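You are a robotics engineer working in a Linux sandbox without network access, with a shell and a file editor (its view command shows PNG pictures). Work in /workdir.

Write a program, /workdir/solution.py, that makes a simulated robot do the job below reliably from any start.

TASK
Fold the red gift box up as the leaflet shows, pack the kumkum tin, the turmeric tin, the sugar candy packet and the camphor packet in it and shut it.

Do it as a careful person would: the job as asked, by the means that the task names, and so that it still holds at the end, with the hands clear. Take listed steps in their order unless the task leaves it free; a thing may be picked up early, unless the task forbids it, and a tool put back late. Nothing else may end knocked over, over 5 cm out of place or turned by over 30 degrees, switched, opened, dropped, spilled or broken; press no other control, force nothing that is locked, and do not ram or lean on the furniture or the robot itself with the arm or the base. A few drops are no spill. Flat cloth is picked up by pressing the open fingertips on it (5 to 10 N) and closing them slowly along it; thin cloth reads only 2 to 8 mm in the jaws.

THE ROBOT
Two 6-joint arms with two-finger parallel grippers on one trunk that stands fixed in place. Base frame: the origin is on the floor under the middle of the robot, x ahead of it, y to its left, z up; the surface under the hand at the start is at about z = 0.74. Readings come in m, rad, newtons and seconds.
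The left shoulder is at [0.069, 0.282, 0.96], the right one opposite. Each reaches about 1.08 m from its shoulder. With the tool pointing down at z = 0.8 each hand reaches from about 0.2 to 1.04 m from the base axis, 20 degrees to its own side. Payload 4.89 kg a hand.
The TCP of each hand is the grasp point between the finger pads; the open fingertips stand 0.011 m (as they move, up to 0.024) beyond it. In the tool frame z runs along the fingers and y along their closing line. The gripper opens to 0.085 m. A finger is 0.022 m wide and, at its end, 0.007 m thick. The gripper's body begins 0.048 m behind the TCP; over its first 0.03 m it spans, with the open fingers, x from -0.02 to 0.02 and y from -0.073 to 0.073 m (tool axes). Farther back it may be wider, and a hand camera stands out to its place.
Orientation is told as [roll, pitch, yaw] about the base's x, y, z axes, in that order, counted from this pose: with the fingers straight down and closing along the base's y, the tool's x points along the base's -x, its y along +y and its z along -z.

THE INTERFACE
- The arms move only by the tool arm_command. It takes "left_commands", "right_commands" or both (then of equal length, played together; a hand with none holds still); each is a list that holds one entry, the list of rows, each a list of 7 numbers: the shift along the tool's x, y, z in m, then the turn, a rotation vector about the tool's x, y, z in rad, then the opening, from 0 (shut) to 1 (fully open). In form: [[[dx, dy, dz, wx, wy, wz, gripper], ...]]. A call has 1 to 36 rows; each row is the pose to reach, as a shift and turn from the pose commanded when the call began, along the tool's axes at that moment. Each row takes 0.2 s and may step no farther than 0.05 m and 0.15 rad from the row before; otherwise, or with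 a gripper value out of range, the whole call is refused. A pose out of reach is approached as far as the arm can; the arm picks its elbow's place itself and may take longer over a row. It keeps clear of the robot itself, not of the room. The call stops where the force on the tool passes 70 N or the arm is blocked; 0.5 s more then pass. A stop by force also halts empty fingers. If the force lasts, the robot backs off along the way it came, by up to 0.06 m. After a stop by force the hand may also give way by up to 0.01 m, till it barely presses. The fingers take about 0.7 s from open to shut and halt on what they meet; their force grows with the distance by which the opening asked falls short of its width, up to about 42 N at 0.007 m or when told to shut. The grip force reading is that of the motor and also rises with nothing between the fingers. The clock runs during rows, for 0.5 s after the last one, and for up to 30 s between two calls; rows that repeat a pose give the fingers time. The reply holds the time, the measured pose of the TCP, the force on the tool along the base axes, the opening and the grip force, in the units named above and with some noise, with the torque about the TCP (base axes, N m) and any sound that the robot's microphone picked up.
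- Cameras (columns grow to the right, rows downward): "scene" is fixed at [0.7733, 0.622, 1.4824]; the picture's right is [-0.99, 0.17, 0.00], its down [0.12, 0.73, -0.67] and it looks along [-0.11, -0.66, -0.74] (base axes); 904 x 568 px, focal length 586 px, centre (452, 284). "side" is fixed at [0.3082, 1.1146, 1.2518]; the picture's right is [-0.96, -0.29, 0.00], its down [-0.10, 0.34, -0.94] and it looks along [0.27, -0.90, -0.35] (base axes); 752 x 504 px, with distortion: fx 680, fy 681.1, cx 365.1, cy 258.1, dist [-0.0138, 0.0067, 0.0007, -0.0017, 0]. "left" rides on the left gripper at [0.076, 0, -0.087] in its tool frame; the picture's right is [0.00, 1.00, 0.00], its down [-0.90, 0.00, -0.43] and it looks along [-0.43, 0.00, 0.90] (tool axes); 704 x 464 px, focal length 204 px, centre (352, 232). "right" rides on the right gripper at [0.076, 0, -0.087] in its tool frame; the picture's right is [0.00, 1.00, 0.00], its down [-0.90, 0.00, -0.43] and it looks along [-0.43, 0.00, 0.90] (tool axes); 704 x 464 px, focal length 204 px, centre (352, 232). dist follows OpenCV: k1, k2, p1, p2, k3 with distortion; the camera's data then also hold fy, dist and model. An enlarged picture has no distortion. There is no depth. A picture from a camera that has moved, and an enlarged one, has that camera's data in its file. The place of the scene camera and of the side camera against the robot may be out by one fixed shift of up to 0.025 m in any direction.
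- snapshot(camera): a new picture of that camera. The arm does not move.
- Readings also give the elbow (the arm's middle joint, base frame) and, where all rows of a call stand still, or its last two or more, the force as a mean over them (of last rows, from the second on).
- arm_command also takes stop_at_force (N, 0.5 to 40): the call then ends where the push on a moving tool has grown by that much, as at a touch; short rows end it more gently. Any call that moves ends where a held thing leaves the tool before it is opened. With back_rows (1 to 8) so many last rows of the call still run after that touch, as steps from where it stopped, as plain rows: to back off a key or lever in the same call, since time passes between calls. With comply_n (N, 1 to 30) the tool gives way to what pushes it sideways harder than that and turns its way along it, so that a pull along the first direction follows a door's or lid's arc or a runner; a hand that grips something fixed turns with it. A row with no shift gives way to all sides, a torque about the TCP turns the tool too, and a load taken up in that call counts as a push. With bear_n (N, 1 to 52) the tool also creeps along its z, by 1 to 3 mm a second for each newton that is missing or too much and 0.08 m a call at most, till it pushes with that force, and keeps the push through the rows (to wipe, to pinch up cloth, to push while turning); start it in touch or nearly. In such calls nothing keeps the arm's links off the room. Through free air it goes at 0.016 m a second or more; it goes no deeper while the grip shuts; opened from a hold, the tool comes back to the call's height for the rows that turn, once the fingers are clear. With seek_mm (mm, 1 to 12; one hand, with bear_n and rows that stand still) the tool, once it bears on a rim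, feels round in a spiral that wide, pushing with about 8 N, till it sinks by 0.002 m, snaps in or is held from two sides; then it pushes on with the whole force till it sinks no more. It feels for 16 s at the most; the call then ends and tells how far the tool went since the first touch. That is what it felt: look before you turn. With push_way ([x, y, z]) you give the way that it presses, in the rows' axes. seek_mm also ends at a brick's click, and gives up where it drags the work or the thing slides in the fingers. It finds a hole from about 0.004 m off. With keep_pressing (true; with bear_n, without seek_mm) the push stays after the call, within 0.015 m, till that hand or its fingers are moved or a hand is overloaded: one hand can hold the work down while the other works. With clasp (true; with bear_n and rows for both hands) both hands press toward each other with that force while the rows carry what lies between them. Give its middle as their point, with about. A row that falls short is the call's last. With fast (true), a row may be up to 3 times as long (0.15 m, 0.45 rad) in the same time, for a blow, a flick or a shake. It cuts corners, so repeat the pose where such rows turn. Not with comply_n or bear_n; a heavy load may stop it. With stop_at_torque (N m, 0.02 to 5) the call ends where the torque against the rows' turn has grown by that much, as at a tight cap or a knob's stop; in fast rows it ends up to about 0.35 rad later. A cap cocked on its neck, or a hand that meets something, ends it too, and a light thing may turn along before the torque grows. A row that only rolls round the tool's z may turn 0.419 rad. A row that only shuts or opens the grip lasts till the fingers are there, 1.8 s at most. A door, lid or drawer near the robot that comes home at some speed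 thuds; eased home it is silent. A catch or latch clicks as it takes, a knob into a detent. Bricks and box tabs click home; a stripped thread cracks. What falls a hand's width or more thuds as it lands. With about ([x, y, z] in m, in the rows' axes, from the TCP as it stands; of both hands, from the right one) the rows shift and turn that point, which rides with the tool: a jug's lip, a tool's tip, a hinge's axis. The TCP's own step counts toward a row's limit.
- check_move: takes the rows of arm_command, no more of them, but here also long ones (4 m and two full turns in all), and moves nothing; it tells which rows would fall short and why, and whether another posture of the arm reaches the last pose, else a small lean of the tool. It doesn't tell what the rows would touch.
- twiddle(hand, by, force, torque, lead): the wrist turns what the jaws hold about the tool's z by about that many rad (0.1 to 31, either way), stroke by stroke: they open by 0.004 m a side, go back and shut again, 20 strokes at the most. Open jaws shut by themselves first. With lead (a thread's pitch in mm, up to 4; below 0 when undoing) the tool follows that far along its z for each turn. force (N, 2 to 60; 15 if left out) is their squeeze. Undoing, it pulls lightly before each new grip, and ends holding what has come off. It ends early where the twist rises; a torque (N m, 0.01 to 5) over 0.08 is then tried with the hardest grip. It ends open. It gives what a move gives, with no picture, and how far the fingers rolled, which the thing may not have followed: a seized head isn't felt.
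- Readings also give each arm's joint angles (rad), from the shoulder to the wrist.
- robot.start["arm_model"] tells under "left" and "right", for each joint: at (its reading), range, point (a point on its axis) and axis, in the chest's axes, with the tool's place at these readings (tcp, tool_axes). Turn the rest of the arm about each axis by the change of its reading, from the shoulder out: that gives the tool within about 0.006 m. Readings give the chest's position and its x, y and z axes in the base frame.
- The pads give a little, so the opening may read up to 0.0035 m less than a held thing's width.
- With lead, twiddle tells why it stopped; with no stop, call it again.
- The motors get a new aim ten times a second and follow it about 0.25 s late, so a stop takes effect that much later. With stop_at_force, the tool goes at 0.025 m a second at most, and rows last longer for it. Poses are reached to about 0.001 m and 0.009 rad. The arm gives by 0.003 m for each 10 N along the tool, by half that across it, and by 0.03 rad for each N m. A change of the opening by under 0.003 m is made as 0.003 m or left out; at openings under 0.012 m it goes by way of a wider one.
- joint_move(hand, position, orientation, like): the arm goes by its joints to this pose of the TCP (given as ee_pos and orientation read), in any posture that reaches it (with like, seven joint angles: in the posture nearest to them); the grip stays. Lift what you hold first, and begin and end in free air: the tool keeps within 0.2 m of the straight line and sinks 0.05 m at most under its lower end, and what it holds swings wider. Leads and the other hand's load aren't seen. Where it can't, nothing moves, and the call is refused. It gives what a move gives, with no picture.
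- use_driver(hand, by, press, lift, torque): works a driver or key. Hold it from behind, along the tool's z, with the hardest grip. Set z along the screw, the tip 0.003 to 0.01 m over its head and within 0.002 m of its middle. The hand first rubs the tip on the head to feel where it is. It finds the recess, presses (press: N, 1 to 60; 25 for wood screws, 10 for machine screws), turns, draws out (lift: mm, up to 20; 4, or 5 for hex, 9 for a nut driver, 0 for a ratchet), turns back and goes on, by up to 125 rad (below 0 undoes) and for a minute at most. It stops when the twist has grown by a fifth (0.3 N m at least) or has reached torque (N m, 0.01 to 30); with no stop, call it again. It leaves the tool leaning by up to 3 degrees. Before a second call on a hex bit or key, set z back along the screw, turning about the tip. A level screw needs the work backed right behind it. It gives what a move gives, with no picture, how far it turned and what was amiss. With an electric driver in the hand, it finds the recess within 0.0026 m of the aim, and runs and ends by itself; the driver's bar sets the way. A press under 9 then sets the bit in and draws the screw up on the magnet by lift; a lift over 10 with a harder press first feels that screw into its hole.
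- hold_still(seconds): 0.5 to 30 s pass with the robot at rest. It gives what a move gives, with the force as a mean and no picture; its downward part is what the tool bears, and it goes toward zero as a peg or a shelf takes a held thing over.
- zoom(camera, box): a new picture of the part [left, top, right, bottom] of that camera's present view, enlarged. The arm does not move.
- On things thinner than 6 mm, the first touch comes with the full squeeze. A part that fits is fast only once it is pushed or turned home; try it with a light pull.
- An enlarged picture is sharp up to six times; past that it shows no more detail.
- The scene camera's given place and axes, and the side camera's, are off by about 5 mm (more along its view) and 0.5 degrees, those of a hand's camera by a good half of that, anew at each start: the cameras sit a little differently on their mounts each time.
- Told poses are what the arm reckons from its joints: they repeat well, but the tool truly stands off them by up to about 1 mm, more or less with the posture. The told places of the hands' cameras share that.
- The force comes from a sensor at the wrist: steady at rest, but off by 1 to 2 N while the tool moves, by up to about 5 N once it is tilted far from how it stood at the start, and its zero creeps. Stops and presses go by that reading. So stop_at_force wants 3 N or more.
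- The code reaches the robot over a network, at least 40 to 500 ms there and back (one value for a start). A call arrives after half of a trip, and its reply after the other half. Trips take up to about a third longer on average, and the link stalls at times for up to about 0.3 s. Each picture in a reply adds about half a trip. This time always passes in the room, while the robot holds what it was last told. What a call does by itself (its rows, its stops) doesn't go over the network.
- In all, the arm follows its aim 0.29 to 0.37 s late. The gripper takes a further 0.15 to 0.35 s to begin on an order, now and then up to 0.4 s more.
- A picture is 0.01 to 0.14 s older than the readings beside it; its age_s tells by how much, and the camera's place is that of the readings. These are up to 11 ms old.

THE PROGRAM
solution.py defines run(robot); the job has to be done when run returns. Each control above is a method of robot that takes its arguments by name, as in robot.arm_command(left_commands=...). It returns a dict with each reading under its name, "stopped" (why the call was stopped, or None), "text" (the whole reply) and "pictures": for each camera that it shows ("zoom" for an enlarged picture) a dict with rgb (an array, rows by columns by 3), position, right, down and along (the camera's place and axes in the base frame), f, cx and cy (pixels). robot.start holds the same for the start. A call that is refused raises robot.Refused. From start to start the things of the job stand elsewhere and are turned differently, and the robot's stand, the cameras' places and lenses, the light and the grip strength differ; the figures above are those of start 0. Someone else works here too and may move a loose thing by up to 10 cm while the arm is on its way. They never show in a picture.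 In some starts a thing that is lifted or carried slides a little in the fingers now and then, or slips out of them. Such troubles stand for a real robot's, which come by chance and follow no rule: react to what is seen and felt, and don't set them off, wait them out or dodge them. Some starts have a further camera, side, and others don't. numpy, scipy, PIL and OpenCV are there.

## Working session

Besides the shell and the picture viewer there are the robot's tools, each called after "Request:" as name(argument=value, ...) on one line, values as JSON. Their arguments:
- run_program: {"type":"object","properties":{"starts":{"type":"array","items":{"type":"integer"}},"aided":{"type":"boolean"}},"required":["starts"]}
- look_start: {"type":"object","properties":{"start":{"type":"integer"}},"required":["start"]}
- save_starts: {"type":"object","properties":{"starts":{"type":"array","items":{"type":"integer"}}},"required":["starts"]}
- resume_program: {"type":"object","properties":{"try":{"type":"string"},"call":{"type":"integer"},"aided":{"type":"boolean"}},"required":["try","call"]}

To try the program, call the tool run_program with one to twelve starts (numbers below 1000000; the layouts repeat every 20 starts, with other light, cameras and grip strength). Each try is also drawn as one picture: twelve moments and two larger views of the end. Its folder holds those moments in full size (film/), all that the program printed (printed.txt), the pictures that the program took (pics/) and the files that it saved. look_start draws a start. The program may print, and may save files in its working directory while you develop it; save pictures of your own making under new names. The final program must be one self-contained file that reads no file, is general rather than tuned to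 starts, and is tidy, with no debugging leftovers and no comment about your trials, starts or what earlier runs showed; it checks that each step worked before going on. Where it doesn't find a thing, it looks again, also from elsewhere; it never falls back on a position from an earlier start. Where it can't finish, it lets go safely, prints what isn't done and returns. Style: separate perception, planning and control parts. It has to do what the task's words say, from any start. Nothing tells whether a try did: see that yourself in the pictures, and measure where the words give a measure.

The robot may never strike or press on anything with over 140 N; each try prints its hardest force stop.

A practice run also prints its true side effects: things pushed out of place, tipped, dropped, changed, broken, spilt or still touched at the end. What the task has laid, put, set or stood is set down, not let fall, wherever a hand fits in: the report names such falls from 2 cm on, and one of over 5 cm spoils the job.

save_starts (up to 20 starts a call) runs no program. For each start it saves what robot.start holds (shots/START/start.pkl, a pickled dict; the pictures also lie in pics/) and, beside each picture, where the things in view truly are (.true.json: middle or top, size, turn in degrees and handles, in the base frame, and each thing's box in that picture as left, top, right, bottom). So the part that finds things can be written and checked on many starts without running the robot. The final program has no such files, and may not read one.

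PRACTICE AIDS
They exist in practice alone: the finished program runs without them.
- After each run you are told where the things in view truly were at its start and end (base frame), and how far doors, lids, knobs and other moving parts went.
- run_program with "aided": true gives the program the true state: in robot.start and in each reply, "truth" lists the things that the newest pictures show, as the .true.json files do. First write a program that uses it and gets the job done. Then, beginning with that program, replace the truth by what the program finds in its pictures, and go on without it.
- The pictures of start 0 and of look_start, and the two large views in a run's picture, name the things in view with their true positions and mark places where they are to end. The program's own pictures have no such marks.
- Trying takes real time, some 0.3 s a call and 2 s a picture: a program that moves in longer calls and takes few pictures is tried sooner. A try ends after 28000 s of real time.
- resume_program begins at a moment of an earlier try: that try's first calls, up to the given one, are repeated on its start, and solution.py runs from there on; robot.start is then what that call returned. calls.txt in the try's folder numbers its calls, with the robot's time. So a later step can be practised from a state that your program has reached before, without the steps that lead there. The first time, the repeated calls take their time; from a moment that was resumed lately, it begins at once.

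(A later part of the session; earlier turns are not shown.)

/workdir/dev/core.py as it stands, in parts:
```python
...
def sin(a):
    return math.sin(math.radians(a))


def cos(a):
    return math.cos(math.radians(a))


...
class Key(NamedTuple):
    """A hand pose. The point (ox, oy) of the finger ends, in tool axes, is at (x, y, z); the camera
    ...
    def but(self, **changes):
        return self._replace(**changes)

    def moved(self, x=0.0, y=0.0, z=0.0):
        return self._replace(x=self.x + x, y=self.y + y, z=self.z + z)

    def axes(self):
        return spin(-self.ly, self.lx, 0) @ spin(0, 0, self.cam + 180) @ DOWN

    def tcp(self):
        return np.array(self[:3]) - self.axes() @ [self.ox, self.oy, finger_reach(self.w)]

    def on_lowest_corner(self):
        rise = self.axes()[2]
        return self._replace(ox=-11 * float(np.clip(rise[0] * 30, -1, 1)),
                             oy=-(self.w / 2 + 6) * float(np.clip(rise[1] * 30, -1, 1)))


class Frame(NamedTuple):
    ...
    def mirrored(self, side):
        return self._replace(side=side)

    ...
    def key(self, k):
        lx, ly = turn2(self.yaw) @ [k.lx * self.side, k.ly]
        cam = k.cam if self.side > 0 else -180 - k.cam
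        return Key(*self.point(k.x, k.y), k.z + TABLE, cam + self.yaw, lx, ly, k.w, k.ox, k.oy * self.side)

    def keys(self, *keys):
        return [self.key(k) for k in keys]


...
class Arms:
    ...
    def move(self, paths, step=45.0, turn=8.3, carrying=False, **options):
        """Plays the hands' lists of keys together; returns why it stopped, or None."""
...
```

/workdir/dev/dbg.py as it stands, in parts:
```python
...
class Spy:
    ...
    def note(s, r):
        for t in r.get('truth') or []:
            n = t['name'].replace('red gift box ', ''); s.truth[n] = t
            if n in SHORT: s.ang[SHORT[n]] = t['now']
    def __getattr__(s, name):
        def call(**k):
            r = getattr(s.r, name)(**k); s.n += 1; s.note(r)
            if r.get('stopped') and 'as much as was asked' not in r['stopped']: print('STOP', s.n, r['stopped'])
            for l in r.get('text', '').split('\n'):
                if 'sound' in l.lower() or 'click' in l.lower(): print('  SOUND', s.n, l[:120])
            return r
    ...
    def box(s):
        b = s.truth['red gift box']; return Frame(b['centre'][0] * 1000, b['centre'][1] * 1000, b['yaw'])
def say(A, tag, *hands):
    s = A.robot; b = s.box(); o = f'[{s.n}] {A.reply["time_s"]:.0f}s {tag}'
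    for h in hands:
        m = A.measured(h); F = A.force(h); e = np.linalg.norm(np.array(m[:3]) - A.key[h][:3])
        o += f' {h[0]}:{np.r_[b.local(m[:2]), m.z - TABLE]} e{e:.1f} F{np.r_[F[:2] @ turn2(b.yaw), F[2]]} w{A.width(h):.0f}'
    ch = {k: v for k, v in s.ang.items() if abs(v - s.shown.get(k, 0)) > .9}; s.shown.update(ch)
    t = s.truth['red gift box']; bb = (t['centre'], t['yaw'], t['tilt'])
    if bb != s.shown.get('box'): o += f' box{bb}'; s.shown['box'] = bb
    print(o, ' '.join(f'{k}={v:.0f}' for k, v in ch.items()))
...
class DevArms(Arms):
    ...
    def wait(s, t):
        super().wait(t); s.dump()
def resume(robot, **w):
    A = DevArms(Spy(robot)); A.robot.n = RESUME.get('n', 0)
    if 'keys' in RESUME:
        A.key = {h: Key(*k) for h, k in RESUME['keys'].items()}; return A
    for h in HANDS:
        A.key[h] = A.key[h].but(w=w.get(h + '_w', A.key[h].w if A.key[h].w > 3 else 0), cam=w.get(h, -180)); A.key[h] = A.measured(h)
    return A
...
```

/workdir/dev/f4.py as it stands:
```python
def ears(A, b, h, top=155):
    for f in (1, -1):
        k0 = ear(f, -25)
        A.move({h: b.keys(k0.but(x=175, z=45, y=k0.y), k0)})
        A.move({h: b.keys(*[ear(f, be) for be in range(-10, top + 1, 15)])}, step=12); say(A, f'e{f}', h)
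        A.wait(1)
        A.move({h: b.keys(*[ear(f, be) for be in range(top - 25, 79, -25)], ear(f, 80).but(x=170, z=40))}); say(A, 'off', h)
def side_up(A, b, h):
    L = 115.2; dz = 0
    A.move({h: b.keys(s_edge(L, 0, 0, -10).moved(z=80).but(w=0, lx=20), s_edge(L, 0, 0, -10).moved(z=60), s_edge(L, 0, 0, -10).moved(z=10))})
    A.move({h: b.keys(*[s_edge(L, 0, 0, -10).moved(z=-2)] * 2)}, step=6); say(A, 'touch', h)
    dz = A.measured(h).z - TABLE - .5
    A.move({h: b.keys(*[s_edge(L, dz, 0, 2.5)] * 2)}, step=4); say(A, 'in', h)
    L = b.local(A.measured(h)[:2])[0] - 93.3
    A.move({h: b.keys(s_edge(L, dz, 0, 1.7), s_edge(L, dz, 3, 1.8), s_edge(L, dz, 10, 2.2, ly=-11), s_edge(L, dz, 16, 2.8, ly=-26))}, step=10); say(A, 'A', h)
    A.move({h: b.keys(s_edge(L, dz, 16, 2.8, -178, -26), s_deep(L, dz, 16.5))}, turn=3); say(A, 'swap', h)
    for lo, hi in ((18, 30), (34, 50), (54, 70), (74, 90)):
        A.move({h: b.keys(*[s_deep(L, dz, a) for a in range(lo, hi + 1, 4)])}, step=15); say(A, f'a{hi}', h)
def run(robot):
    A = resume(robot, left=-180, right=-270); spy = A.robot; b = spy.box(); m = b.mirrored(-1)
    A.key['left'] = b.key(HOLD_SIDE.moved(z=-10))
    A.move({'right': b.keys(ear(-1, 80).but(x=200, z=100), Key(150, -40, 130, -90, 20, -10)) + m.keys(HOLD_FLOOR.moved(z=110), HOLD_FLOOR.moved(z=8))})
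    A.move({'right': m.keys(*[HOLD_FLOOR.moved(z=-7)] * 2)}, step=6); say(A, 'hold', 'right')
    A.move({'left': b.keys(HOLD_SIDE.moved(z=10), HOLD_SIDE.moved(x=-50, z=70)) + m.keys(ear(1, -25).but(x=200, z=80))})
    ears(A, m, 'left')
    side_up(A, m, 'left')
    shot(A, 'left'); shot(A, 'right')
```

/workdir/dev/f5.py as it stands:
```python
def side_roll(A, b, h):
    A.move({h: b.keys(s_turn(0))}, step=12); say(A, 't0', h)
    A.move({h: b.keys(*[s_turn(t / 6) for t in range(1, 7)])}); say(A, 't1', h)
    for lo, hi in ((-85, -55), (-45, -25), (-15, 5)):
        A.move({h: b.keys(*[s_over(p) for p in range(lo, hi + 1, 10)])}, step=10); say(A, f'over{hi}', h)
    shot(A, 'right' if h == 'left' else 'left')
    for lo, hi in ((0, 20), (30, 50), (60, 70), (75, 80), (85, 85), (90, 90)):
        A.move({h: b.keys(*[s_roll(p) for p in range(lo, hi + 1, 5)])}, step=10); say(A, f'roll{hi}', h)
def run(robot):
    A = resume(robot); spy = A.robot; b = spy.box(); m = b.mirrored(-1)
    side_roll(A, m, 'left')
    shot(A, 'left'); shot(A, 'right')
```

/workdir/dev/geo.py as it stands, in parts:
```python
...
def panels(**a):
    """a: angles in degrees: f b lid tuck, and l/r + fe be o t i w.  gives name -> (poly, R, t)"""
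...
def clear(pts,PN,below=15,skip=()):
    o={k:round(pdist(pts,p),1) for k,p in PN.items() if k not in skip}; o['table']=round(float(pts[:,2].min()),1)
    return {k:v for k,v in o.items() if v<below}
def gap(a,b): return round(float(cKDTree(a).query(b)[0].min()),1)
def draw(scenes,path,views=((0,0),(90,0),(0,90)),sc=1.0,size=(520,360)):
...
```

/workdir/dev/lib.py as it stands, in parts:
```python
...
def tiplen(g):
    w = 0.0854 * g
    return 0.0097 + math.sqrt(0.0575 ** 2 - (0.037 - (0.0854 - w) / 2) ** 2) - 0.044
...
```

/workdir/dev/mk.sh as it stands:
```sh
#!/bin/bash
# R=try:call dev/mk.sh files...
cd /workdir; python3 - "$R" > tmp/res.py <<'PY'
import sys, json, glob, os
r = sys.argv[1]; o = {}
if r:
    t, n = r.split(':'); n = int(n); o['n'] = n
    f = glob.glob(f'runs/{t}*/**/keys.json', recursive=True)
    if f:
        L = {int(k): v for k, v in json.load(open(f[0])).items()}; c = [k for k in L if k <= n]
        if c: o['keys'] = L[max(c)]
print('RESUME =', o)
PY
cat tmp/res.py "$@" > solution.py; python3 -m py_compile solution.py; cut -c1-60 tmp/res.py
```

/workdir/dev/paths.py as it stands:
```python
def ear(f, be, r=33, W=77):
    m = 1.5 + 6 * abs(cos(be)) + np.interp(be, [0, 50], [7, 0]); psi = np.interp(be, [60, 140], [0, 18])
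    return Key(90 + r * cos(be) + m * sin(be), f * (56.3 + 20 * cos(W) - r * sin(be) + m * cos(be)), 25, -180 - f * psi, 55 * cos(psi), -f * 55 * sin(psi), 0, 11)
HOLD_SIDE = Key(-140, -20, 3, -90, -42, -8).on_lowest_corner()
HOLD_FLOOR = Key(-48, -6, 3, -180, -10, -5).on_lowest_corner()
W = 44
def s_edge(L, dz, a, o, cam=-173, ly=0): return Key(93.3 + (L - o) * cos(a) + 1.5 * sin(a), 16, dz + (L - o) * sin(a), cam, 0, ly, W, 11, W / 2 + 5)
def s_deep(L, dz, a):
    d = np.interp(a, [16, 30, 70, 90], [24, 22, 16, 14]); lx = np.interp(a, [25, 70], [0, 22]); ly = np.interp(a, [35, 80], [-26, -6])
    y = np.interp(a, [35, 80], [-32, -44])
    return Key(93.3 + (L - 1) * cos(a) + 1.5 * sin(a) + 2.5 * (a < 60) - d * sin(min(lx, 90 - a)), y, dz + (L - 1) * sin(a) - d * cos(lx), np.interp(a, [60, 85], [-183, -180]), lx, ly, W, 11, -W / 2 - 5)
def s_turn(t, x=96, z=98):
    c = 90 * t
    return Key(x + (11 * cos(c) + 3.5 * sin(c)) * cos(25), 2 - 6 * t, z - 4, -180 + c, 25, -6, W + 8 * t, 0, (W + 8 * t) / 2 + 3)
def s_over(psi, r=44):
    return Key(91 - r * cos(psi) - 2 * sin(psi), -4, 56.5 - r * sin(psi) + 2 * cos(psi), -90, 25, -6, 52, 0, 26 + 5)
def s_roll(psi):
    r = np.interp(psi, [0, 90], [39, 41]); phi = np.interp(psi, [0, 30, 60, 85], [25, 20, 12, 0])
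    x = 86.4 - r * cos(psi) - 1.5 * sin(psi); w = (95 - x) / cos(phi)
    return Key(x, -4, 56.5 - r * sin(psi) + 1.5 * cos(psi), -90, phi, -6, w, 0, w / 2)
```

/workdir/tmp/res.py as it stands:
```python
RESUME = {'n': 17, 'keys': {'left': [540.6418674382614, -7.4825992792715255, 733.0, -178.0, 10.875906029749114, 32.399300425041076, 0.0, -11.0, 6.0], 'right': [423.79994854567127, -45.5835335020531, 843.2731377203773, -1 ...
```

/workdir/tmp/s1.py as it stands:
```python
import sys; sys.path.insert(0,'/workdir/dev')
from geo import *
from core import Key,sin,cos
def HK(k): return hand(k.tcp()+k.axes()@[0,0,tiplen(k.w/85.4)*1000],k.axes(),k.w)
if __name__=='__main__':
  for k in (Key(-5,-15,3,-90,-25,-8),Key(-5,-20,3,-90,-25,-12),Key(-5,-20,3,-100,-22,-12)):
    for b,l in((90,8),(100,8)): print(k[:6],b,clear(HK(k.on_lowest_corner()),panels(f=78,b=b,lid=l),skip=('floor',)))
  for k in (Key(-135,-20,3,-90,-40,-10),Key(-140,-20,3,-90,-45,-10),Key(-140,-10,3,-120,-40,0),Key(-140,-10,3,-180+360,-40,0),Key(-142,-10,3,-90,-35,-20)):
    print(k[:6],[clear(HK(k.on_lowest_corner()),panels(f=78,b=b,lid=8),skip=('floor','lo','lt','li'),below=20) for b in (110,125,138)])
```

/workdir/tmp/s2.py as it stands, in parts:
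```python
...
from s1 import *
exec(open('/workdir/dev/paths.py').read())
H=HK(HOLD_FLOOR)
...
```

Request:
resume_program(try="030_start19", call=17, aided=true)

```text
start 19: the program ran to its end; ended at 102 s after 25 calls; force stops 0; side effects: gift box left side is still touched; picture: runs/031_start19/film.png
truly, at the start (base frame, m): red gift box middle [0.545, -0.045, 0.741], turned -82.0 degrees; kumkum tin middle [0.494, 0.258, 0.752], turned -173.0 degrees; red gift box inside top [0.549, -0.044, 0.743], turned -82.0 degrees; turmeric tin middle [0.793, 0.18, 0.752], turned -133.0 degrees; sugar candy packet middle [0.529, -0.378, 0.752], turned -49.0 degrees; camphor packet middle [0.72, -0.213, 0.751], turned 140.0 degrees; red gift box right inner wall middle [0.571, -0.225, 0.741], turned to 0.0 degrees (shut 90.0, open 0.0); red gift box right wall top middle [0.567, -0.195, 0.741], turned to 0.0 degrees (shut 90.0, open 0.0); red gift box right outer wall middle [0.562, -0.165, 0.741], turned to -0.0 degrees (shut 90.0, open 0.0); red gift box right front ear middle [0.48, -0.17, 0.741], turned to -0.0 degrees (shut 90.0, open 0.0); red gift box right back ear middle [0.643, -0.147, 0.741], turned to 0.0 degrees (shut 90.0, open 0.0); red gift box left inner wall middle [0.52, 0.135, 0.741], turned to 0.0 degrees (shut 90.0, open 0.0); red gift box front wall middle [0.462, -0.057, 0.741], turned to 0.0 degrees (shut 90.0, open 0.0); red gift box left back ear middle [0.611, 0.08, 0.741], turned to 0.0 degrees (shut 90.0, open 0.0); red gift box left lid wing middle [0.697, 0.08, 0.741], turned to 0.0 degrees (shut 90.0, open 0.0); red gift box left wall top middle [0.524, 0.105, 0.741], turned to 0.0 degrees (shut 90.0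, open 0.0)
truly, at the end (base frame, m): red gift box middle [0.583, 0.005, 0.742], turned -63.0 degrees; kumkum tin middle [0.494, 0.258, 0.752], turned -173.0 degrees; turmeric tin middle [0.793, 0.18, 0.752], turned -133.0 degrees; sugar candy packet middle [0.529, -0.378, 0.752], turned -49.0 degrees; camphor packet middle [0.72, -0.213, 0.751], turned 140.0 degrees; red gift box left wall top middle [0.514, 0.141, 0.741], turned to 1.1 degrees (shut 90.0, open 0.0); red gift box left outer wall middle [0.528, 0.113, 0.741], turned to -0.1 degrees (shut 90.0, open 0.0); red gift box left inner wall middle [0.501, 0.168, 0.742], turned to -0.0 degrees (shut 90.0, open 0.0); red gift box left front ear middle [0.47, 0.071, 0.768], turned to -37.4 degrees (shut 90.0, open 0.0); red gift box left back ear middle [0.598, 0.138, 0.765], turned to -28.2 degrees (shut 90.0, open 0.0); red gift box right front ear middle [0.56, -0.121, 0.768], turned to -58.7 degrees (shut 90.0, open 0.0); red gift box left lid wing middle [0.607, 0.132, 0.85], turned to 0.0 degrees (shut 90.0, open 0.0); red gift box front wall middle [0.533, -0.02, 0.769], turned to 90.7 degrees (shut 90.0, open 0.0); red gift box back wall middle [0.638, 0.033, 0.769], turned to 78.3 degrees (shut 90.0, open 0.0); red gift box right wall top middle [0.651, -0.13, 0.742], turned to 0.1 degrees (shut 90.0, open 0.0); red gift box right inner wall middle [0.665, -0.157, 0.742], turned to 0.0 degrees (shut 90.0, open 0.0)
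truly, parts that move: red gift box right inner wall turns from 90 (shut) to 0 (open) degrees: 0 at the start, 0 to 0 on the way, 0 at the end; red gift box right wall top turns from 90 (shut) to 0 (open) degrees: 0 at the start, 0 to 0.2 on the way, 0.1 at the end; red gift box right outer wall turns from 90 (shut) to 0 (open) degrees: -0 at the start, -0 to 0.2 on the way, 0.1 at the end; red gift box right front ear turns from 90 (shut) to 0 (open) degrees: -0 at the start, -107.7 to -0 on the way, -58.7 at the end; red gift box right back ear turns from 90 (shut) to 0 (open) degrees: 0 at the start, -60.6 to 160.8 on the way, 89.5 at the end; red gift box left inner wall turns from 90 (shut) to 0 (open) degrees: 0 at the start, 0 to 0 on the way, -0 at the end; red gift box front wall turns from 90 (shut) to 0 (open) degrees: 0 at the start, 0 to 158.2 on the way, 90.7 at the end; red gift box left back ear turns from 90 (shut) to 0 (open) degrees: 0 at the start, -60.6 to 0 on the way, -28.2 at the end
[20] 43s hold l:[ -0.  -20.    1.5] e8.5 F[-2.3 -2.8 20.5] w0 r:[-20.4 277.8   2.3] e6.4 F[ 0.7 -1.4  7.9] w61 box([0.528, -0.018, 0.741], -88.0, 0) f=93 lfe=-38 rfe=-38
[21] 45s in r:[-20.2 270.2   2.7] e5.1 F[-1.2  9.4  1. ] w60 
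[22] 48s A r:[-19.8 264.1  49.9] e5.4 F[-1.5  7.9  0.1] w60 b=6 lid=8 tuck=2
[23] 50s swap r:[ 44.3 264.6  24.5] e6.4 F[ 1.5  2.8 -0.3] w61 
[24] 53s a70 r:[ 40.4 131.3 185.2] e3.4 F[-1.7  1.2 -0.7] w60 b=59 lid=13 tuck=4
[25] 55s back r:[ 34.3 242.3  84.7] e4.7 F[-0.4  1.9  1.5] w60 b=28 lid=2 tuck=2
[27] 60s hold2 l:[-138.9  -14.     1.5] e6.6 F[ 2.  -4.1 20.7] w0 box([0.524, -0.017, 0.742], -88.0, 0) 
[28] 63s a130 r:[ 30.6 -62.8 150.4] e2.0 F[-1.1  0.9  0.5] w60 lt=1 lid=10
[29] 66s slid r:[ 2.4 32.9 38.2] e1.8 F[0.1 1.9 3.6] w61 box([0.524, -0.017, 0.741], -88.0, 0) b=127 lid=0
[30] 68s a145 r:[ 2.5 27.1 31.1] e3.0 F[1.2 5.6 6.5] w60 box([0.523, -0.017, 0.741], -88.0, 0) b=139 lbe=-6 rbe=-6
[31] 70s a160 r:[ 2.4 24.5 27.8] e10.3 F[ 1.3 10.1 19.7] w62 b=144 lbe=-14 rbe=-14
[32] 72s a169 r:[ 1.5 22.  24.3] e13.3 F[ 2.4  8.4 27.7] w62 b=150 lbe=-31 rbe=-31
[33] 76s held r:[ 1.9 19.4 19.8] e8.4 F[ 2.3  5.5 23.1] w61 b=157 lbe=-61 rbe=-61 lid=-9
STOP 34 stopped in row 3 (right hand): the held thing left the tool; the commanded pose is now the measured one
[35] 81s off l:[-139.1  -12.7    1.5] e6.6 F[-0.1  1.4 20.3] w0 r:[201.3 124.6  91.4] e0.6 F[-0.3  0.7  0. ] w0 box([0.523, -0.017, 0.742], -88.0, 0) b=92 lbe=-28 rbe=-28 lid=0
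[37] 89s e1 r:[62.9 44.8 24.9] e0.3 F[-0.9 -2.9 -0.2] w0 b=78 rbe=161
[39] 93s off r:[176.2  34.2  40.2] e0.5 F[-2.5 -0.7 -0.9] w0 rbe=90
[40] 98s e-1 r:[  37.9 -118.4   24.9] e0.3 F[-0.9  0.8  0.3] w0 box([0.582, 0.005, 0.742], -64.0, 0) f=90 rfe=-108
[42] 102s off r:[ 141.9 -158.1   40.2] e0.8 F[-2.7  0.8  0.3] w0 box([0.583, 0.005, 0.742], -63.0, 0) rfe=-59
```

```bash
cd /workdir && python3 - <<'EOF'
s=open('dev/dbg.py').read()
s=s.replace("r = getattr(s.r, name)(**k); s.n += 1; s.note(r)","r = getattr(s.r, name)(**k); s.n += 1; s.note(r); open('texts.txt', 'a').write(f'--- {s.n} {name}\\n' + r.get('text', '') + '\\n')")
s=s.replace("""e{e:.1f} F""","""e{e:.1f}/{np.degrees(Rotation.from_matrix(m.axes().T @ A.key[h].axes()).magnitude()):.1f} F""")
open('dev/dbg.py','w').write(s)
s=open('dev/paths.py').read()
s='''def ear(f, be, W=88):
    r = np.interp(be, [0, 60], [36, 33])
    m = 1.5 + 6 * abs(cos(be)) + np.interp(be, [0, 50], [5, 0]); psi = np.interp(be, [0, 30, 60, 140], [12, 0, 0, 18])
    return Key(90 + r * cos(be) + m * sin(be), f * (56.3 + 20 * cos(W) - r * sin(be) + m * cos(be)), 25, -180 - f * psi * (1 if be > 30 else -1), 55 * cos(psi), -f * 55 * sin(psi) * (1 if be > 30 else -1), 0, 11)
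'''+s[s.index('HOLD_SIDE'):]
open('dev/paths.py','w').write(s)
f4=open('dev/f4.py').read(); f5=open('dev/f5.py').read()
open('dev/steps.py','w').write('''def ears(A, b, h, top=155):
    for f in (1, -1):
        k0 = ear(f, 0).but(y=f * 104)
        A.move({h: b.keys(k0.but(x=180, z=45), k0, *[ear(f, be) for be in range(5, top + 1, 15)])}, step=25); say(A, f'e{f}', h)
        A.wait(1)
        A.move({h: b.keys(*[ear(f, be) for be in range(top - 25, 79, -25)], ear(f, 80).but(x=175, z=40))}); say(A, 'off', h)
def square(A, b, h):
    for f in (-1, 1):
        k = Key(80, f * 62.5, 40, -180 + f * 15, 53, f * 14, 0, 11)
        A.move({h: b.keys(k.but(x=175, y=f * 90), k.but(y=f * 90), k, k)}); say(A, f'sq{f}', h)
        A.move({h: b.keys(k.but(y=f * 85), k.but(x=175, y=f * 85))}); say(A, 'off', h)
'''+f4[f4.index('def side_up'):f4.index('def run')]+f5[:f5.index('def run')])
open('dev/f8.py','w').write('''def run(robot):
    A = resume(robot); spy = A.robot; b = spy.box(); m = b.mirrored(-1)
    A.move({'right': b.keys(ear(1, 0).but(x=200, y=108, z=70))})
    ears(A, b, 'right')
    A.move({'right': b.keys(ear(-1, 80).but(x=200, z=100), Key(150, -40, 130, -90, 20, -10)) + m.keys(HOLD_FLOOR.moved(z=110), HOLD_FLOOR.moved(z=8))})
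    A.move({'right': m.keys(*[HOLD_FLOOR.moved(z=-7)] * 2)}, step=6); say(A, 'hold', 'right')
    A.move({'left': b.keys(HOLD_SIDE.moved(z=10), HOLD_SIDE.moved(x=-50, z=70)) + m.keys(ear(1, 0).but(x=200, y=104, z=80))})
    ears(A, m, 'left')
    square(A, m, 'left')
''')
EOF
head -5 dev/paths.py; R=031:35 dev/mk.sh dev/core.py dev/dbg.py dev/paths.py dev/steps.py dev/f8.py
cat > tmp/s3.py <<'EOF'
import sys; sys.path.insert(0,'/workdir/tmp')
from s1 import *
exec(open('/workdir/dev/paths.py').read())
for f,n in((1,'rbe'),(-1,'rfe')):
  for be in(5,20,35,50,80,110,140,155):
    print(f,be,np.round(ear(f,be)[:6]),clear(HK(ear(f,be)),panels(f=88,b=88,**{n:be,**({'rbe':88} if f<0 else {'rfe':-30})}),below=8))
  k0=ear(f,0).but(y=f*104); print(clear(HK(k0),panels(f=88,b=88,**{n:-38}),below=20))
  k = Key(80, f * 62.5, 40, -180 + f * 15, 53, f * 14, 0, 11)
  print('sq',clear(HK(k),panels(f=90,b=90,rbe=88,rfe=88),below=10))
print(clear(HK(HOLD_FLOOR),panels(f=90,b=92,lbe=88,lfe=88),below=20))
EOF
python3 tmp/s3.py
```

```text
def ear(f, be, W=88):
    r = np.interp(be, [0, 60], [36, 33])
    m = 1.5 + 6 * abs(cos(be)) + np.interp(be, [0, 50], [5, 0]); psi = np.interp(be, [0, 30, 60, 140], [12, 0, 0, 18])
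    return Key(90 + r * cos(be) + m * sin(be), f * (56.3 + 20 * cos(W) - r * sin(be) + m * cos(be)), 25, -180 - f * psi * (1 if be > 30 else -1), 55 * cos(psi), -f * 55 * sin(psi) * (1 if be > 30 else -1), 0, 11)
HOLD_SIDE = Key(-140, -20, 3, -90, -42, -8).on_lowest_corner()
RESUME = {'n': 35, 'keys': {'left': [504.12625392126796, 121
1 5 [ 127.   66.   25. -170.   54.   10.] {'rbe': 1.6, 'ro': 5.7, 'table': 7.0}
1 20 [ 126.   55.   25. -176.   55.    4.] {'rbe': 1.9, 'ro': 4.0, 'rt': 6.2, 'table': 7.0}
1 35 [ 123.   44.   25. -180.   55.   -0.] {'rbe': 0.6, 'ro': 4.0, 'table': 7.0}
1 50 [ 116.   35.   25. -180.   55.   -0.] {'rbe': -0.7, 'ro': 4.0, 'table': 7.0}
1 80 [  98.   25.   25. -184.   55.   -4.] {'rbe': -0.7, 'ro': 4.0, 'table': 7.0}
1 110 [  82.   25.   25. -191.   54.  -11.] {'floor': 4.0, 'rbe': 1.0, 'ro': 4.0, 'table': 7.0}
1 140 [  69.   31.   25. -198.   52.  -17.] {'floor': 4.0, 'rbe': 1.0, 'ro': 6.8, 'table': 7.0}
1 155 [  63.   37.   25. -198.   52.  -17.] {'floor': 4.0, 'b': 7.4, 'rbe': 0.4, 'table': 7.0}
{'rbe': 9.3, 'table': 7.0}
sq {'b': -1.5, 'rbe': -1.4, 'rw': 0.6}
-1 5 [ 127.  -66.   25. -190.   54.  -10.] {'rfe': 1.6, 'ro': 5.7, 'table': 7.0}
-1 20 [ 126.  -55.   25. -184.   55.   -4.] {'rfe': 1.9, 'ro': 4.0, 'rt': 6.2, 'table': 7.0}
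-1 35 [ 123.  -44.   25. -180.   55.    0.] {'rfe': 0.6, 'ro': 4.0, 'table': 7.0}
-1 50 [ 116.  -35.   25. -180.   55.    0.] {'rfe': -0.7, 'ro': 4.0, 'table': 7.0}
-1 80 [  98.  -25.   25. -176.   55.    4.] {'rfe': -0.7, 'ro': 4.0, 'table': 7.0}
-1 110 [  82.  -25.   25. -169.   54.   11.] {'floor': 4.0, 'rfe': 1.0, 'ro': 4.0, 'table': 7.0}
-1 140 [  69.  -31.   25. -162.   52.   17.] {'floor': 4.0, 'rfe': 1.0, 'rbe': 5.7, 'ro': 6.8, 'table': 7.0}
-1 155 [  63.  -37.   25. -162.   52.   17.] {'floor': 4.0, 'f': 7.4, 'rfe': 0.4, 'rbe': 6.0, 'table': 7.0}
{'rfe': 9.3, 'table': 7.0}
sq {'f': -1.5, 'rfe': -1.4}
{'floor': -0.1, 'f': 7.4, 'b': 18.8, 'lid': -1.5, 'tuck': 15.5, 'lw': 8.6, 'table': 2.9}
```

```bash
cd /workdir && cat > tmp/s4.py <<'EOF'
import sys; sys.path.insert(0,'/workdir/tmp')
from s1 import *
exec(open('/workdir/dev/paths.py').read())
path=[s_deep(115.2,0,a) for a in (16,30,45,60,75,90)]+[s_turn(x) for x in (0,.5,1)]+[s_over(p) for p in (-80,-45,-15)]+[s_roll(p) for p in (0,30,60,90)]+[s_edge(115.2,0,0,0)]
O=np.vstack([HK(k)[::3] for k in path]); tr=cKDTree(O)
for k in [Key(x,y,3,c,lx,ly) for c in(-180,-150,-120,-90) for x,y,lx,ly in((-48,-6,-10,-5),(-48,-6,-10,-10),(-45,0,-12,-12),(-40,0,-15,-8),(-50,-5,-8,-8))]:
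    H=HK(k.on_lowest_corner()); c=clear(H,panels(f=92,b=92,lbe=90,lfe=90,lo=90,lt=90,li=90),below=14,skip=('floor',)); c.pop('table')
    print(k[:6],c,round(tr.query(H)[0].min()))
for y in (62.5,64,65,66,67):
    k = Key(80, y, 40, -180 + 15, 53, 14, 0, 11); print(y,clear(HK(k),panels(f=90,b=92,rbe=88,rfe=88),below=10))
    k = Key(80, y, 40, -180 + 25, 50, 23, 0, 11); print(y,clear(HK(k),panels(f=90,b=92,rbe=88,rfe=88),below=10))
EOF
python3 tmp/s4.py
```

```text
(-48, -6, 3, -180, -10, -5) {'f': 5.8, 'lid': -1.5, 'lw': 8.6} 24
(-48, -6, 3, -180, -10, -10) {'f': -0.3, 'lid': 4.6, 'lw': 10.9} 23
(-45, 0, 3, -180, -12, -12) {'f': 0.1, 'lid': 1.8, 'lw': 9.3} 24
(-40, 0, 3, -180, -15, -8) {'f': 4.7, 'lid': -1.5, 'lw': 7.9} 26
(-50, -5, 3, -180, -8, -8) {'f': 3.2, 'lid': 0.4, 'lw': 10.3} 22
(-48, -6, 3, -150, -10, -5) {'f': 3.7, 'lid': -1.4, 'lbe': 11.9, 'lw': 5.6, 'lo': 7.9, 'lt': 2.3, 'li': 2.5} 24
(-48, -6, 3, -150, -10, -10) {'f': 3.1, 'lid': -1.4, 'lbe': 9.5, 'lw': 4.0, 'lo': 5.6, 'lt': 0.2, 'li': 0.9} 29
(-45, 0, 3, -150, -12, -12) {'f': 4.4, 'lid': -1.2, 'lbe': 8.1, 'lw': 2.1, 'lo': 5.9, 'lt': 1.3, 'li': 0.3} 30
(-40, 0, 3, -150, -15, -8) {'f': 4.8, 'lid': -1.5, 'lbe': 10.4, 'lw': 4.3, 'lo': 8.8, 'lt': 3.4, 'li': 3.7} 27
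(-50, -5, 3, -150, -8, -8) {'f': 5.6, 'lid': -1.5, 'lbe': 8.5, 'lw': 1.6, 'lo': 5.6, 'lt': 0.1, 'li': 0.7} 26
(-48, -6, 3, -120, -10, -5) {'f': 13.9, 'lid': -0.3, 'lfe': 10.8, 'lw': 10.5, 'lo': 0.5, 'lt': -1.2, 'li': -0.6} 15
(-48, -6, 3, -120, -10, -10) {'f': 8.0, 'lid': 9.2, 'lfe': 9.2, 'lo': 0.5, 'lt': -1.2, 'li': -0.7} 16
(-45, 0, 3, -120, -12, -12) {'f': 11.1, 'lid': 7.2, 'lfe': 11.3, 'lo': 1.4, 'lt': -1.0, 'li': -1.3} 16
(-40, 0, 3, -120, -15, -8) {'lid': -0.6, 'lfe': 13.4, 'lbe': 12.7, 'lw': 8.9, 'lo': 0.3, 'lt': -1.5, 'li': -0.6} 16
(-50, -5, 3, -120, -8, -8) {'f': 10.8, 'lid': 4.3, 'lfe': 10.5, 'lo': 1.2, 'lt': -0.4, 'li': -0.9} 15
(-48, -6, 3, -90, -10, -5) {'lid': -0.1, 'tuck': 13.5, 'lfe': 4.4, 'lbe': 5.9, 'lw': -0.0, 'lo': 0.2, 'lt': -1.5, 'li': -0.3} 21
(-48, -6, 3, -90, -10, -10) {'lid': 4.4, 'lfe': 1.2, 'lbe': 9.3, 'lw': 6.9, 'lo': 0.2, 'lt': -1.4, 'li': -0.4} 22
(-45, 0, 3, -90, -12, -12) {'lid': 2.2, 'lfe': 2.8, 'lbe': 7.7, 'lw': 4.7, 'lo': -1.4, 'lt': -1.2, 'li': -1.5} 22
(-40, 0, 3, -90, -15, -8) {'lid': -1.5, 'lfe': 4.7, 'lbe': 5.0, 'lw': -1.4, 'lo': -0.5, 'lt': -1.4, 'li': -1.4} 21
(-50, -5, 3, -90, -8, -8) {'lid': -0.3, 'lfe': 3.8, 'lbe': 8.1, 'lw': 4.1, 'lo': 0.2, 'lt': -1.4, 'li': -0.1} 21
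62.5 {'b': -1.1, 'rbe': -0.6, 'rw': 4.8}
62.5 {'b': -0.3, 'rbe': 1.8}
64 {'b': 0.4, 'rbe': 1.1, 'rw': 6.3}
64 {'b': 1.2, 'rbe': 3.2}
65 {'b': 1.1, 'rbe': 2.0, 'rw': 7.3}
65 {'b': 2.2, 'rbe': 4.2}
66 {'b': 1.9, 'rbe': 3.0, 'rw': 8.3}
66 {'b': 3.2, 'rbe': 5.1}
67 {'b': 2.8, 'rbe': 3.8, 'rw': 9.1}
67 {'b': 4.2, 'rbe': 6.1}
```

```bash
cd /workdir && sed -i 's/k = Key(80, f \* 62.5, 40/k = Key(80, f * 62, 40/' dev/steps.py && sed -i 's/HOLD_FLOOR = Key(-48, -6, 3, -180, -10, -5)/HOLD_FLOOR = Key(-48, -5, 3, -180, -10, -8)/' dev/paths.py && R=031:35 dev/mk.sh dev/core.py dev/dbg.py dev/paths.py dev/steps.py dev/f8.py
```

```text
RESUME = {'n': 35, 'keys': {'left': [504.12625392126796, 121
```

Request:
resume_program(try="031_start19", call=35, aided=true)

```text
start 19: the program ran to its end; ended at 144 s after 20 calls; force stops 0; side effects: box table is still touched; gift box front is still touched; picture: runs/032_start19/film.png
truly, at the start (base frame, m): red gift box middle [0.545, -0.045, 0.741], turned -82.0 degrees; kumkum tin middle [0.494, 0.258, 0.752], turned -173.0 degrees; red gift box inside top [0.549, -0.044, 0.743], turned -82.0 degrees; turmeric tin middle [0.793, 0.18, 0.752], turned -133.0 degrees; sugar candy packet middle [0.529, -0.378, 0.752], turned -49.0 degrees; camphor packet middle [0.72, -0.213, 0.751], turned 140.0 degrees; red gift box right inner wall middle [0.571, -0.225, 0.741], turned to 0.0 degrees (shut 90.0, open 0.0); red gift box right wall top middle [0.567, -0.195, 0.741], turned to 0.0 degrees (shut 90.0, open 0.0); red gift box right outer wall middle [0.562, -0.165, 0.741], turned to -0.0 degrees (shut 90.0, open 0.0); red gift box right front ear middle [0.48, -0.17, 0.741], turned to -0.0 degrees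 (shut 90.0, open 0.0); red gift box right back ear middle [0.643, -0.147, 0.741], turned to 0.0 degrees (shut 90.0, open 0.0); red gift box left inner wall middle [0.52, 0.135, 0.741], turned to 0.0 degrees (shut 90.0, open 0.0); red gift box front wall middle [0.462, -0.057, 0.741], turned to 0.0 degrees (shut 90.0, open 0.0); red gift box left back ear middle [0.611, 0.08, 0.741], turned to 0.0 degrees (shut 90.0, open 0.0); red gift box left lid wing middle [0.697, 0.08, 0.741], turned to 0.0 degrees (shut 90.0, open 0.0); red gift box left wall top middle [0.524, 0.105, 0.741], turned to 0.0 degrees (shut 90.0, open 0.0)
truly, at the end (base frame, m): red gift box middle [0.584, -0.017, 0.741], turned -47.0 degrees; kumkum tin middle [0.494, 0.258, 0.752], turned -173.0 degrees; red gift box inside top [0.587, -0.014, 0.743], turned -47.0 degrees; turmeric tin middle [0.793, 0.18, 0.752], turned -133.0 degrees; sugar candy packet middle [0.529, -0.378, 0.752], turned -49.0 degrees; camphor packet middle [0.721, -0.216, 0.751], turned 139.0 degrees; red gift box front wall middle [0.544, -0.054, 0.769], turned to 94.8 degrees (shut 90.0, open 0.0); red gift box left front ear middle [0.458, 0.015, 0.769], turned to -37.8 degrees (shut 90.0, open 0.0); red gift box right front ear middle [0.597, -0.143, 0.769], turned to -64.5 degrees (shut 90.0, open 0.0); red gift box left back ear middle [0.54, 0.095, 0.767], turned to 26.5 degrees (shut 90.0, open 0.0); red gift box left lid wing middle [0.552, 0.093, 0.853], turned to 1.4 degrees (shut 90.0, open 0.0); red gift box back wall middle [0.624, 0.021, 0.769], turned to 92.0 degrees (shut 90.0, open 0.0); red gift box left outer wall middle [0.501, 0.071, 0.742], turned to 0.4 degrees (shut 90.0, open 0.0); red gift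 box right back ear middle [0.67, -0.064, 0.767], turned to 82.7 degrees (shut 90.0, open 0.0); red gift box lid middle [0.622, 0.019, 0.851], turned to 0.3 degrees (shut 90.0, open 0.0); red gift box right outer wall middle [0.667, -0.105, 0.742], turned to 0.0 degrees (shut 90.0, open 0.0)
truly, parts that move: red gift box right inner wall turns from 90 (shut) to 0 (open) degrees: 0 at the start, 0 to 0 on the way, 0 at the end; red gift box right wall top turns from 90 (shut) to 0 (open) degrees: 0 at the start, 0 to 0.1 on the way, 0.1 at the end; red gift box right outer wall turns from 90 (shut) to 0 (open) degrees: -0 at the start, -0 to 0.2 on the way, 0 at the end; red gift box right front ear turns from 90 (shut) to 0 (open) degrees: -0 at the start, -118 to -0 on the way, -64.5 at the end; red gift box right back ear turns from 90 (shut) to 0 (open) degrees: 0 at the start, -60.6 to 149.8 on the way, 82.7 at the end; red gift box left inner wall turns from 90 (shut) to 0 (open) degrees: 0 at the start, 0 to 0 on the way, -0 at the end; red gift box front wall turns from 90 (shut) to 0 (open) degrees: 0 at the start, 0 to 158.8 on the way, 94.8 at the end; red gift box left back ear turns from 90 (shut) to 0 (open) degrees: 0 at the start, -60.6 to 56.8 on the way, 26.5 at the end
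[37] 89s e1 r:[63.1 36.2 25.1] e0.6/0.2 F[-0.7 -1.9 -0.8] w0 box([0.523, -0.017, 0.742], -88.0, 0) lt=1 lfe=-37 lbe=-28 rbe=150 f=93 b=85
[39] 93s off r:[174.8  24.6  39.9] e0.4/0.2 F[-2.1 -1.1 -0.6] w0 rbe=83
[40] 98s e-1 r:[  41.6 -113.    24.9] e0.3/0.2 F[-1.  -0.1 -0.1] w0 box([0.576, 0.001, 0.742], -67.0, 0) f=94 rfe=-118
[42] 102s off r:[ 145.7 -150.4   40.4] e0.5/0.3 F[-2.3  0.5  0.1] w0 box([0.579, 0.003, 0.742], -65.0, 0) rfe=-65
[44] 111s hold r:[ 36.7 -79.6   6.5] e10.9/1.6 F[-1.2  0.9 21.6] w0 box([0.579, 0.003, 0.741], -65.0, 0) f=95
[46] 120s e1 l:[-55.3  61.4  27.1] e13.3/0.7 F[-21.9  34.7   6.3] w0 box([0.566, -0.022, 0.744], -37.0, 2) lfe=-43 lbe=-2 f=152 b=93
[48] 124s off l:[-105.4  136.6   39.3] e1.3/0.2 F[-0.6  0.   1.1] w0 box([0.564, -0.013, 0.741], -30.0, 0) lfe=-68 lbe=-10 f=159 rfe=-73
[49] 129s e-1 l:[-114.3  -24.5   24.8] e0.9/0.2 F[-2.6  2.1  1.1] w0 box([0.579, -0.023, 0.742], -48.0, 0) lfe=-38 lbe=57 lw=2 f=146 rfe=-64
[51] 133s off l:[-194.9   42.6   39.6] e0.8/0.2 F[-0.7  0.3  0.5] w0 box([0.584, -0.02, 0.742], -50.0, 0) lbe=27 f=111 b=91
[52] 136s sq-1 l:[-142.3  -46.7   39.6] e1.0/0.4 F[-0.7  0.3  1.9] w0 box([0.585, -0.019, 0.741], -50.0, 0) f=95
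[53] 138s off l:[-231.5   -6.2   39.5] e0.9/0.2 F[-0.   0.1  1.2] w0 
[54] 142s sq1 l:[-59.8  58.   40.4] e1.6/0.3 F[-1.4  7.   2.1] w0 box([0.583, -0.017, 0.742], -46.0, 0) f=100 b=92
[55] 143s off l:[-118.2  133.9   39.5] e0.7/0.2 F[-0.2 -0.4  0.9] w0 box([0.584, -0.017, 0.741], -47.0, 0) f=95
```

```bash
cd /workdir && python3 - <<'EOF'
s=open('dev/paths.py').read()
s='''def ear(f, be):
    psi = np.interp(be, [50, 130], [0, 18]); r = np.interp(be, [0, 80, 120], [28, 30, 37])
    m = 1.5 + 11 * abs(cos(be - psi)) + 4 * abs(sin(be - psi)) + np.interp(be, [0, 20], [2.5, 0])
    return Key(90 + r * cos(be) + m * sin(be), f * (56.8 - r * sin(be) + m * cos(be)), 17, -90 - f * psi, 55 * cos(psi), -f * 55 * sin(psi))
'''+s[s.index('HOLD_SIDE'):]
open('dev/paths.py','w').write(s)
EOF
cat > tmp/s3.py <<'EOF'
import sys; sys.path.insert(0,'/workdir/tmp')
from s1 import *
exec(open('/workdir/dev/paths.py').read())
sc=[]
for f,n in((1,'rbe'),(-1,'rfe')):
  for be in(0,10,20,35,50,80,110,140,160):
    PN=panels(f=88,b=88,**{n:be,**({'rbe':88} if f<0 else {'rfe':-38})}); k=ear(f,be)
    print(f,be,np.round(k[:6]),clear(HK(k),PN,below=12), gap(HK(k),HK(HOLD_FLOOR)))
    if be in(0,160): sc.append((PN,[(k.tcp()+k.axes()@[0,0,tiplen(0)*1000],k.axes(),0)],str(be)))
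  k0=ear(f,0).but(y=f*115); print(clear(HK(k0),panels(f=88,b=88,**{n:-45}),below=20))
  for x in (100,120,140,160): print('ret',x,clear(HK(ear(f,80).but(x=x)),panels(f=88,b=88,rbe=80,rfe=80 if f<0 else -38),below=10))
draw(sc,'tmp/g.png')
EOF
python3 tmp/s3.py
```

```text
1 0 [118.  72.  17. -90.  55.  -0.] {'rbe': -1.0, 'ro': 9.1, 'table': 11.3} 149.2
1 10 [120.  66.  17. -90.  55.  -0.] {'rbe': -0.7, 'ro': 8.3, 'table': 11.3} 149.4
1 20 [121.  59.  17. -90.  55.  -0.] {'rbe': -1.0, 'ro': 8.3, 'table': 11.3} 148.4
1 35 [121.  51.  17. -90.  55.  -0.] {'rbe': -0.2, 'ro': 8.3, 'table': 11.3} 146.0
1 50 [118.  42.  17. -90.  55.  -0.] {'rbe': -0.2, 'ro': 8.3, 'table': 11.3} 141.0
1 80 [104.  29.  17. -97.  55.  -6.] {'rbe': -0.1, 'ro': 8.3, 'ri': 11.6, 'table': 11.3} 124.2
1 110 [  84.   21.   17. -104.   53.  -13.] {'floor': 8.3, 'rbe': 0.1, 'ro': 8.7, 'ri': 11.6, 'table': 11.3} 103.3
1 140 [  69.   25.   17. -108.   52.  -17.] {'floor': 8.3, 'rbe': 0.2, 'ri': 11.6, 'table': 11.3} 87.2
1 160 [  60.   32.   17. -108.   52.  -17.] {'floor': 8.3, 'b': 10.9, 'rfe': 7.2, 'rbe': 0.2, 'rt': 11.6, 'ri': 11.6, 'table': 11.3} 79.4
{'rbe': 9.0, 'table': 11.3}
ret 100 {'rbe': -1.5, 'ro': 8.3}
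ret 120 {'ro': 8.3}
ret 140 {'ro': 8.3, 'rt': 8.8}
ret 160 {'ri': 8.3}
-1 0 [118. -72.  17. -90.  55.   0.] {'rfe': -1.0, 'ro': 9.1, 'table': 11.3} 143.8
-1 10 [120. -66.  17. -90.  55.   0.] {'rfe': -0.7, 'ro': 8.3, 'table': 11.3} 144.8
-1 20 [121. -59.  17. -90.  55.   0.] {'rfe': -1.0, 'ro': 8.3, 'table': 11.3} 144.8
-1 35 [121. -51.  17. -90.  55.   0.] {'rfe': -0.2, 'ro': 8.3, 'table': 11.3} 143.8
-1 50 [118. -42.  17. -90.  55.   0.] {'rfe': -0.2, 'ro': 8.3, 'table': 11.3} 140.7
-1 80 [104. -29.  17. -83.  55.   6.] {'rfe': -0.1, 'ro': 8.3, 'ri': 11.6, 'table': 11.3} 124.1
-1 110 [ 84. -21.  17. -76.  53.  13.] {'floor': 8.3, 'rfe': 0.1, 'ro': 8.7, 'ri': 11.6, 'table': 11.3} 103.3
-1 140 [ 69. -25.  17. -72.  52.  17.] {'floor': 8.3, 'rfe': 0.2, 'rbe': 6.4, 'rw': 4.1, 'ri': 11.6, 'table': 11.3} 87.2
-1 160 [ 60. -32.  17. -72.  52.  17.] {'floor': 8.3, 'f': 10.9, 'rfe': 0.2, 'rbe': 9.9, 'rw': 6.4, 'rt': 11.6, 'ri': 11.6, 'table': 11.3} 79.2
{'rfe': 9.0, 'table': 11.3}
ret 100 {'rfe': -1.5, 'ro': 8.3}
ret 120 {'ro': 8.3}
ret 140 {'ro': 8.3, 'rt': 8.8}
ret 160 {'ri': 8.3}
```

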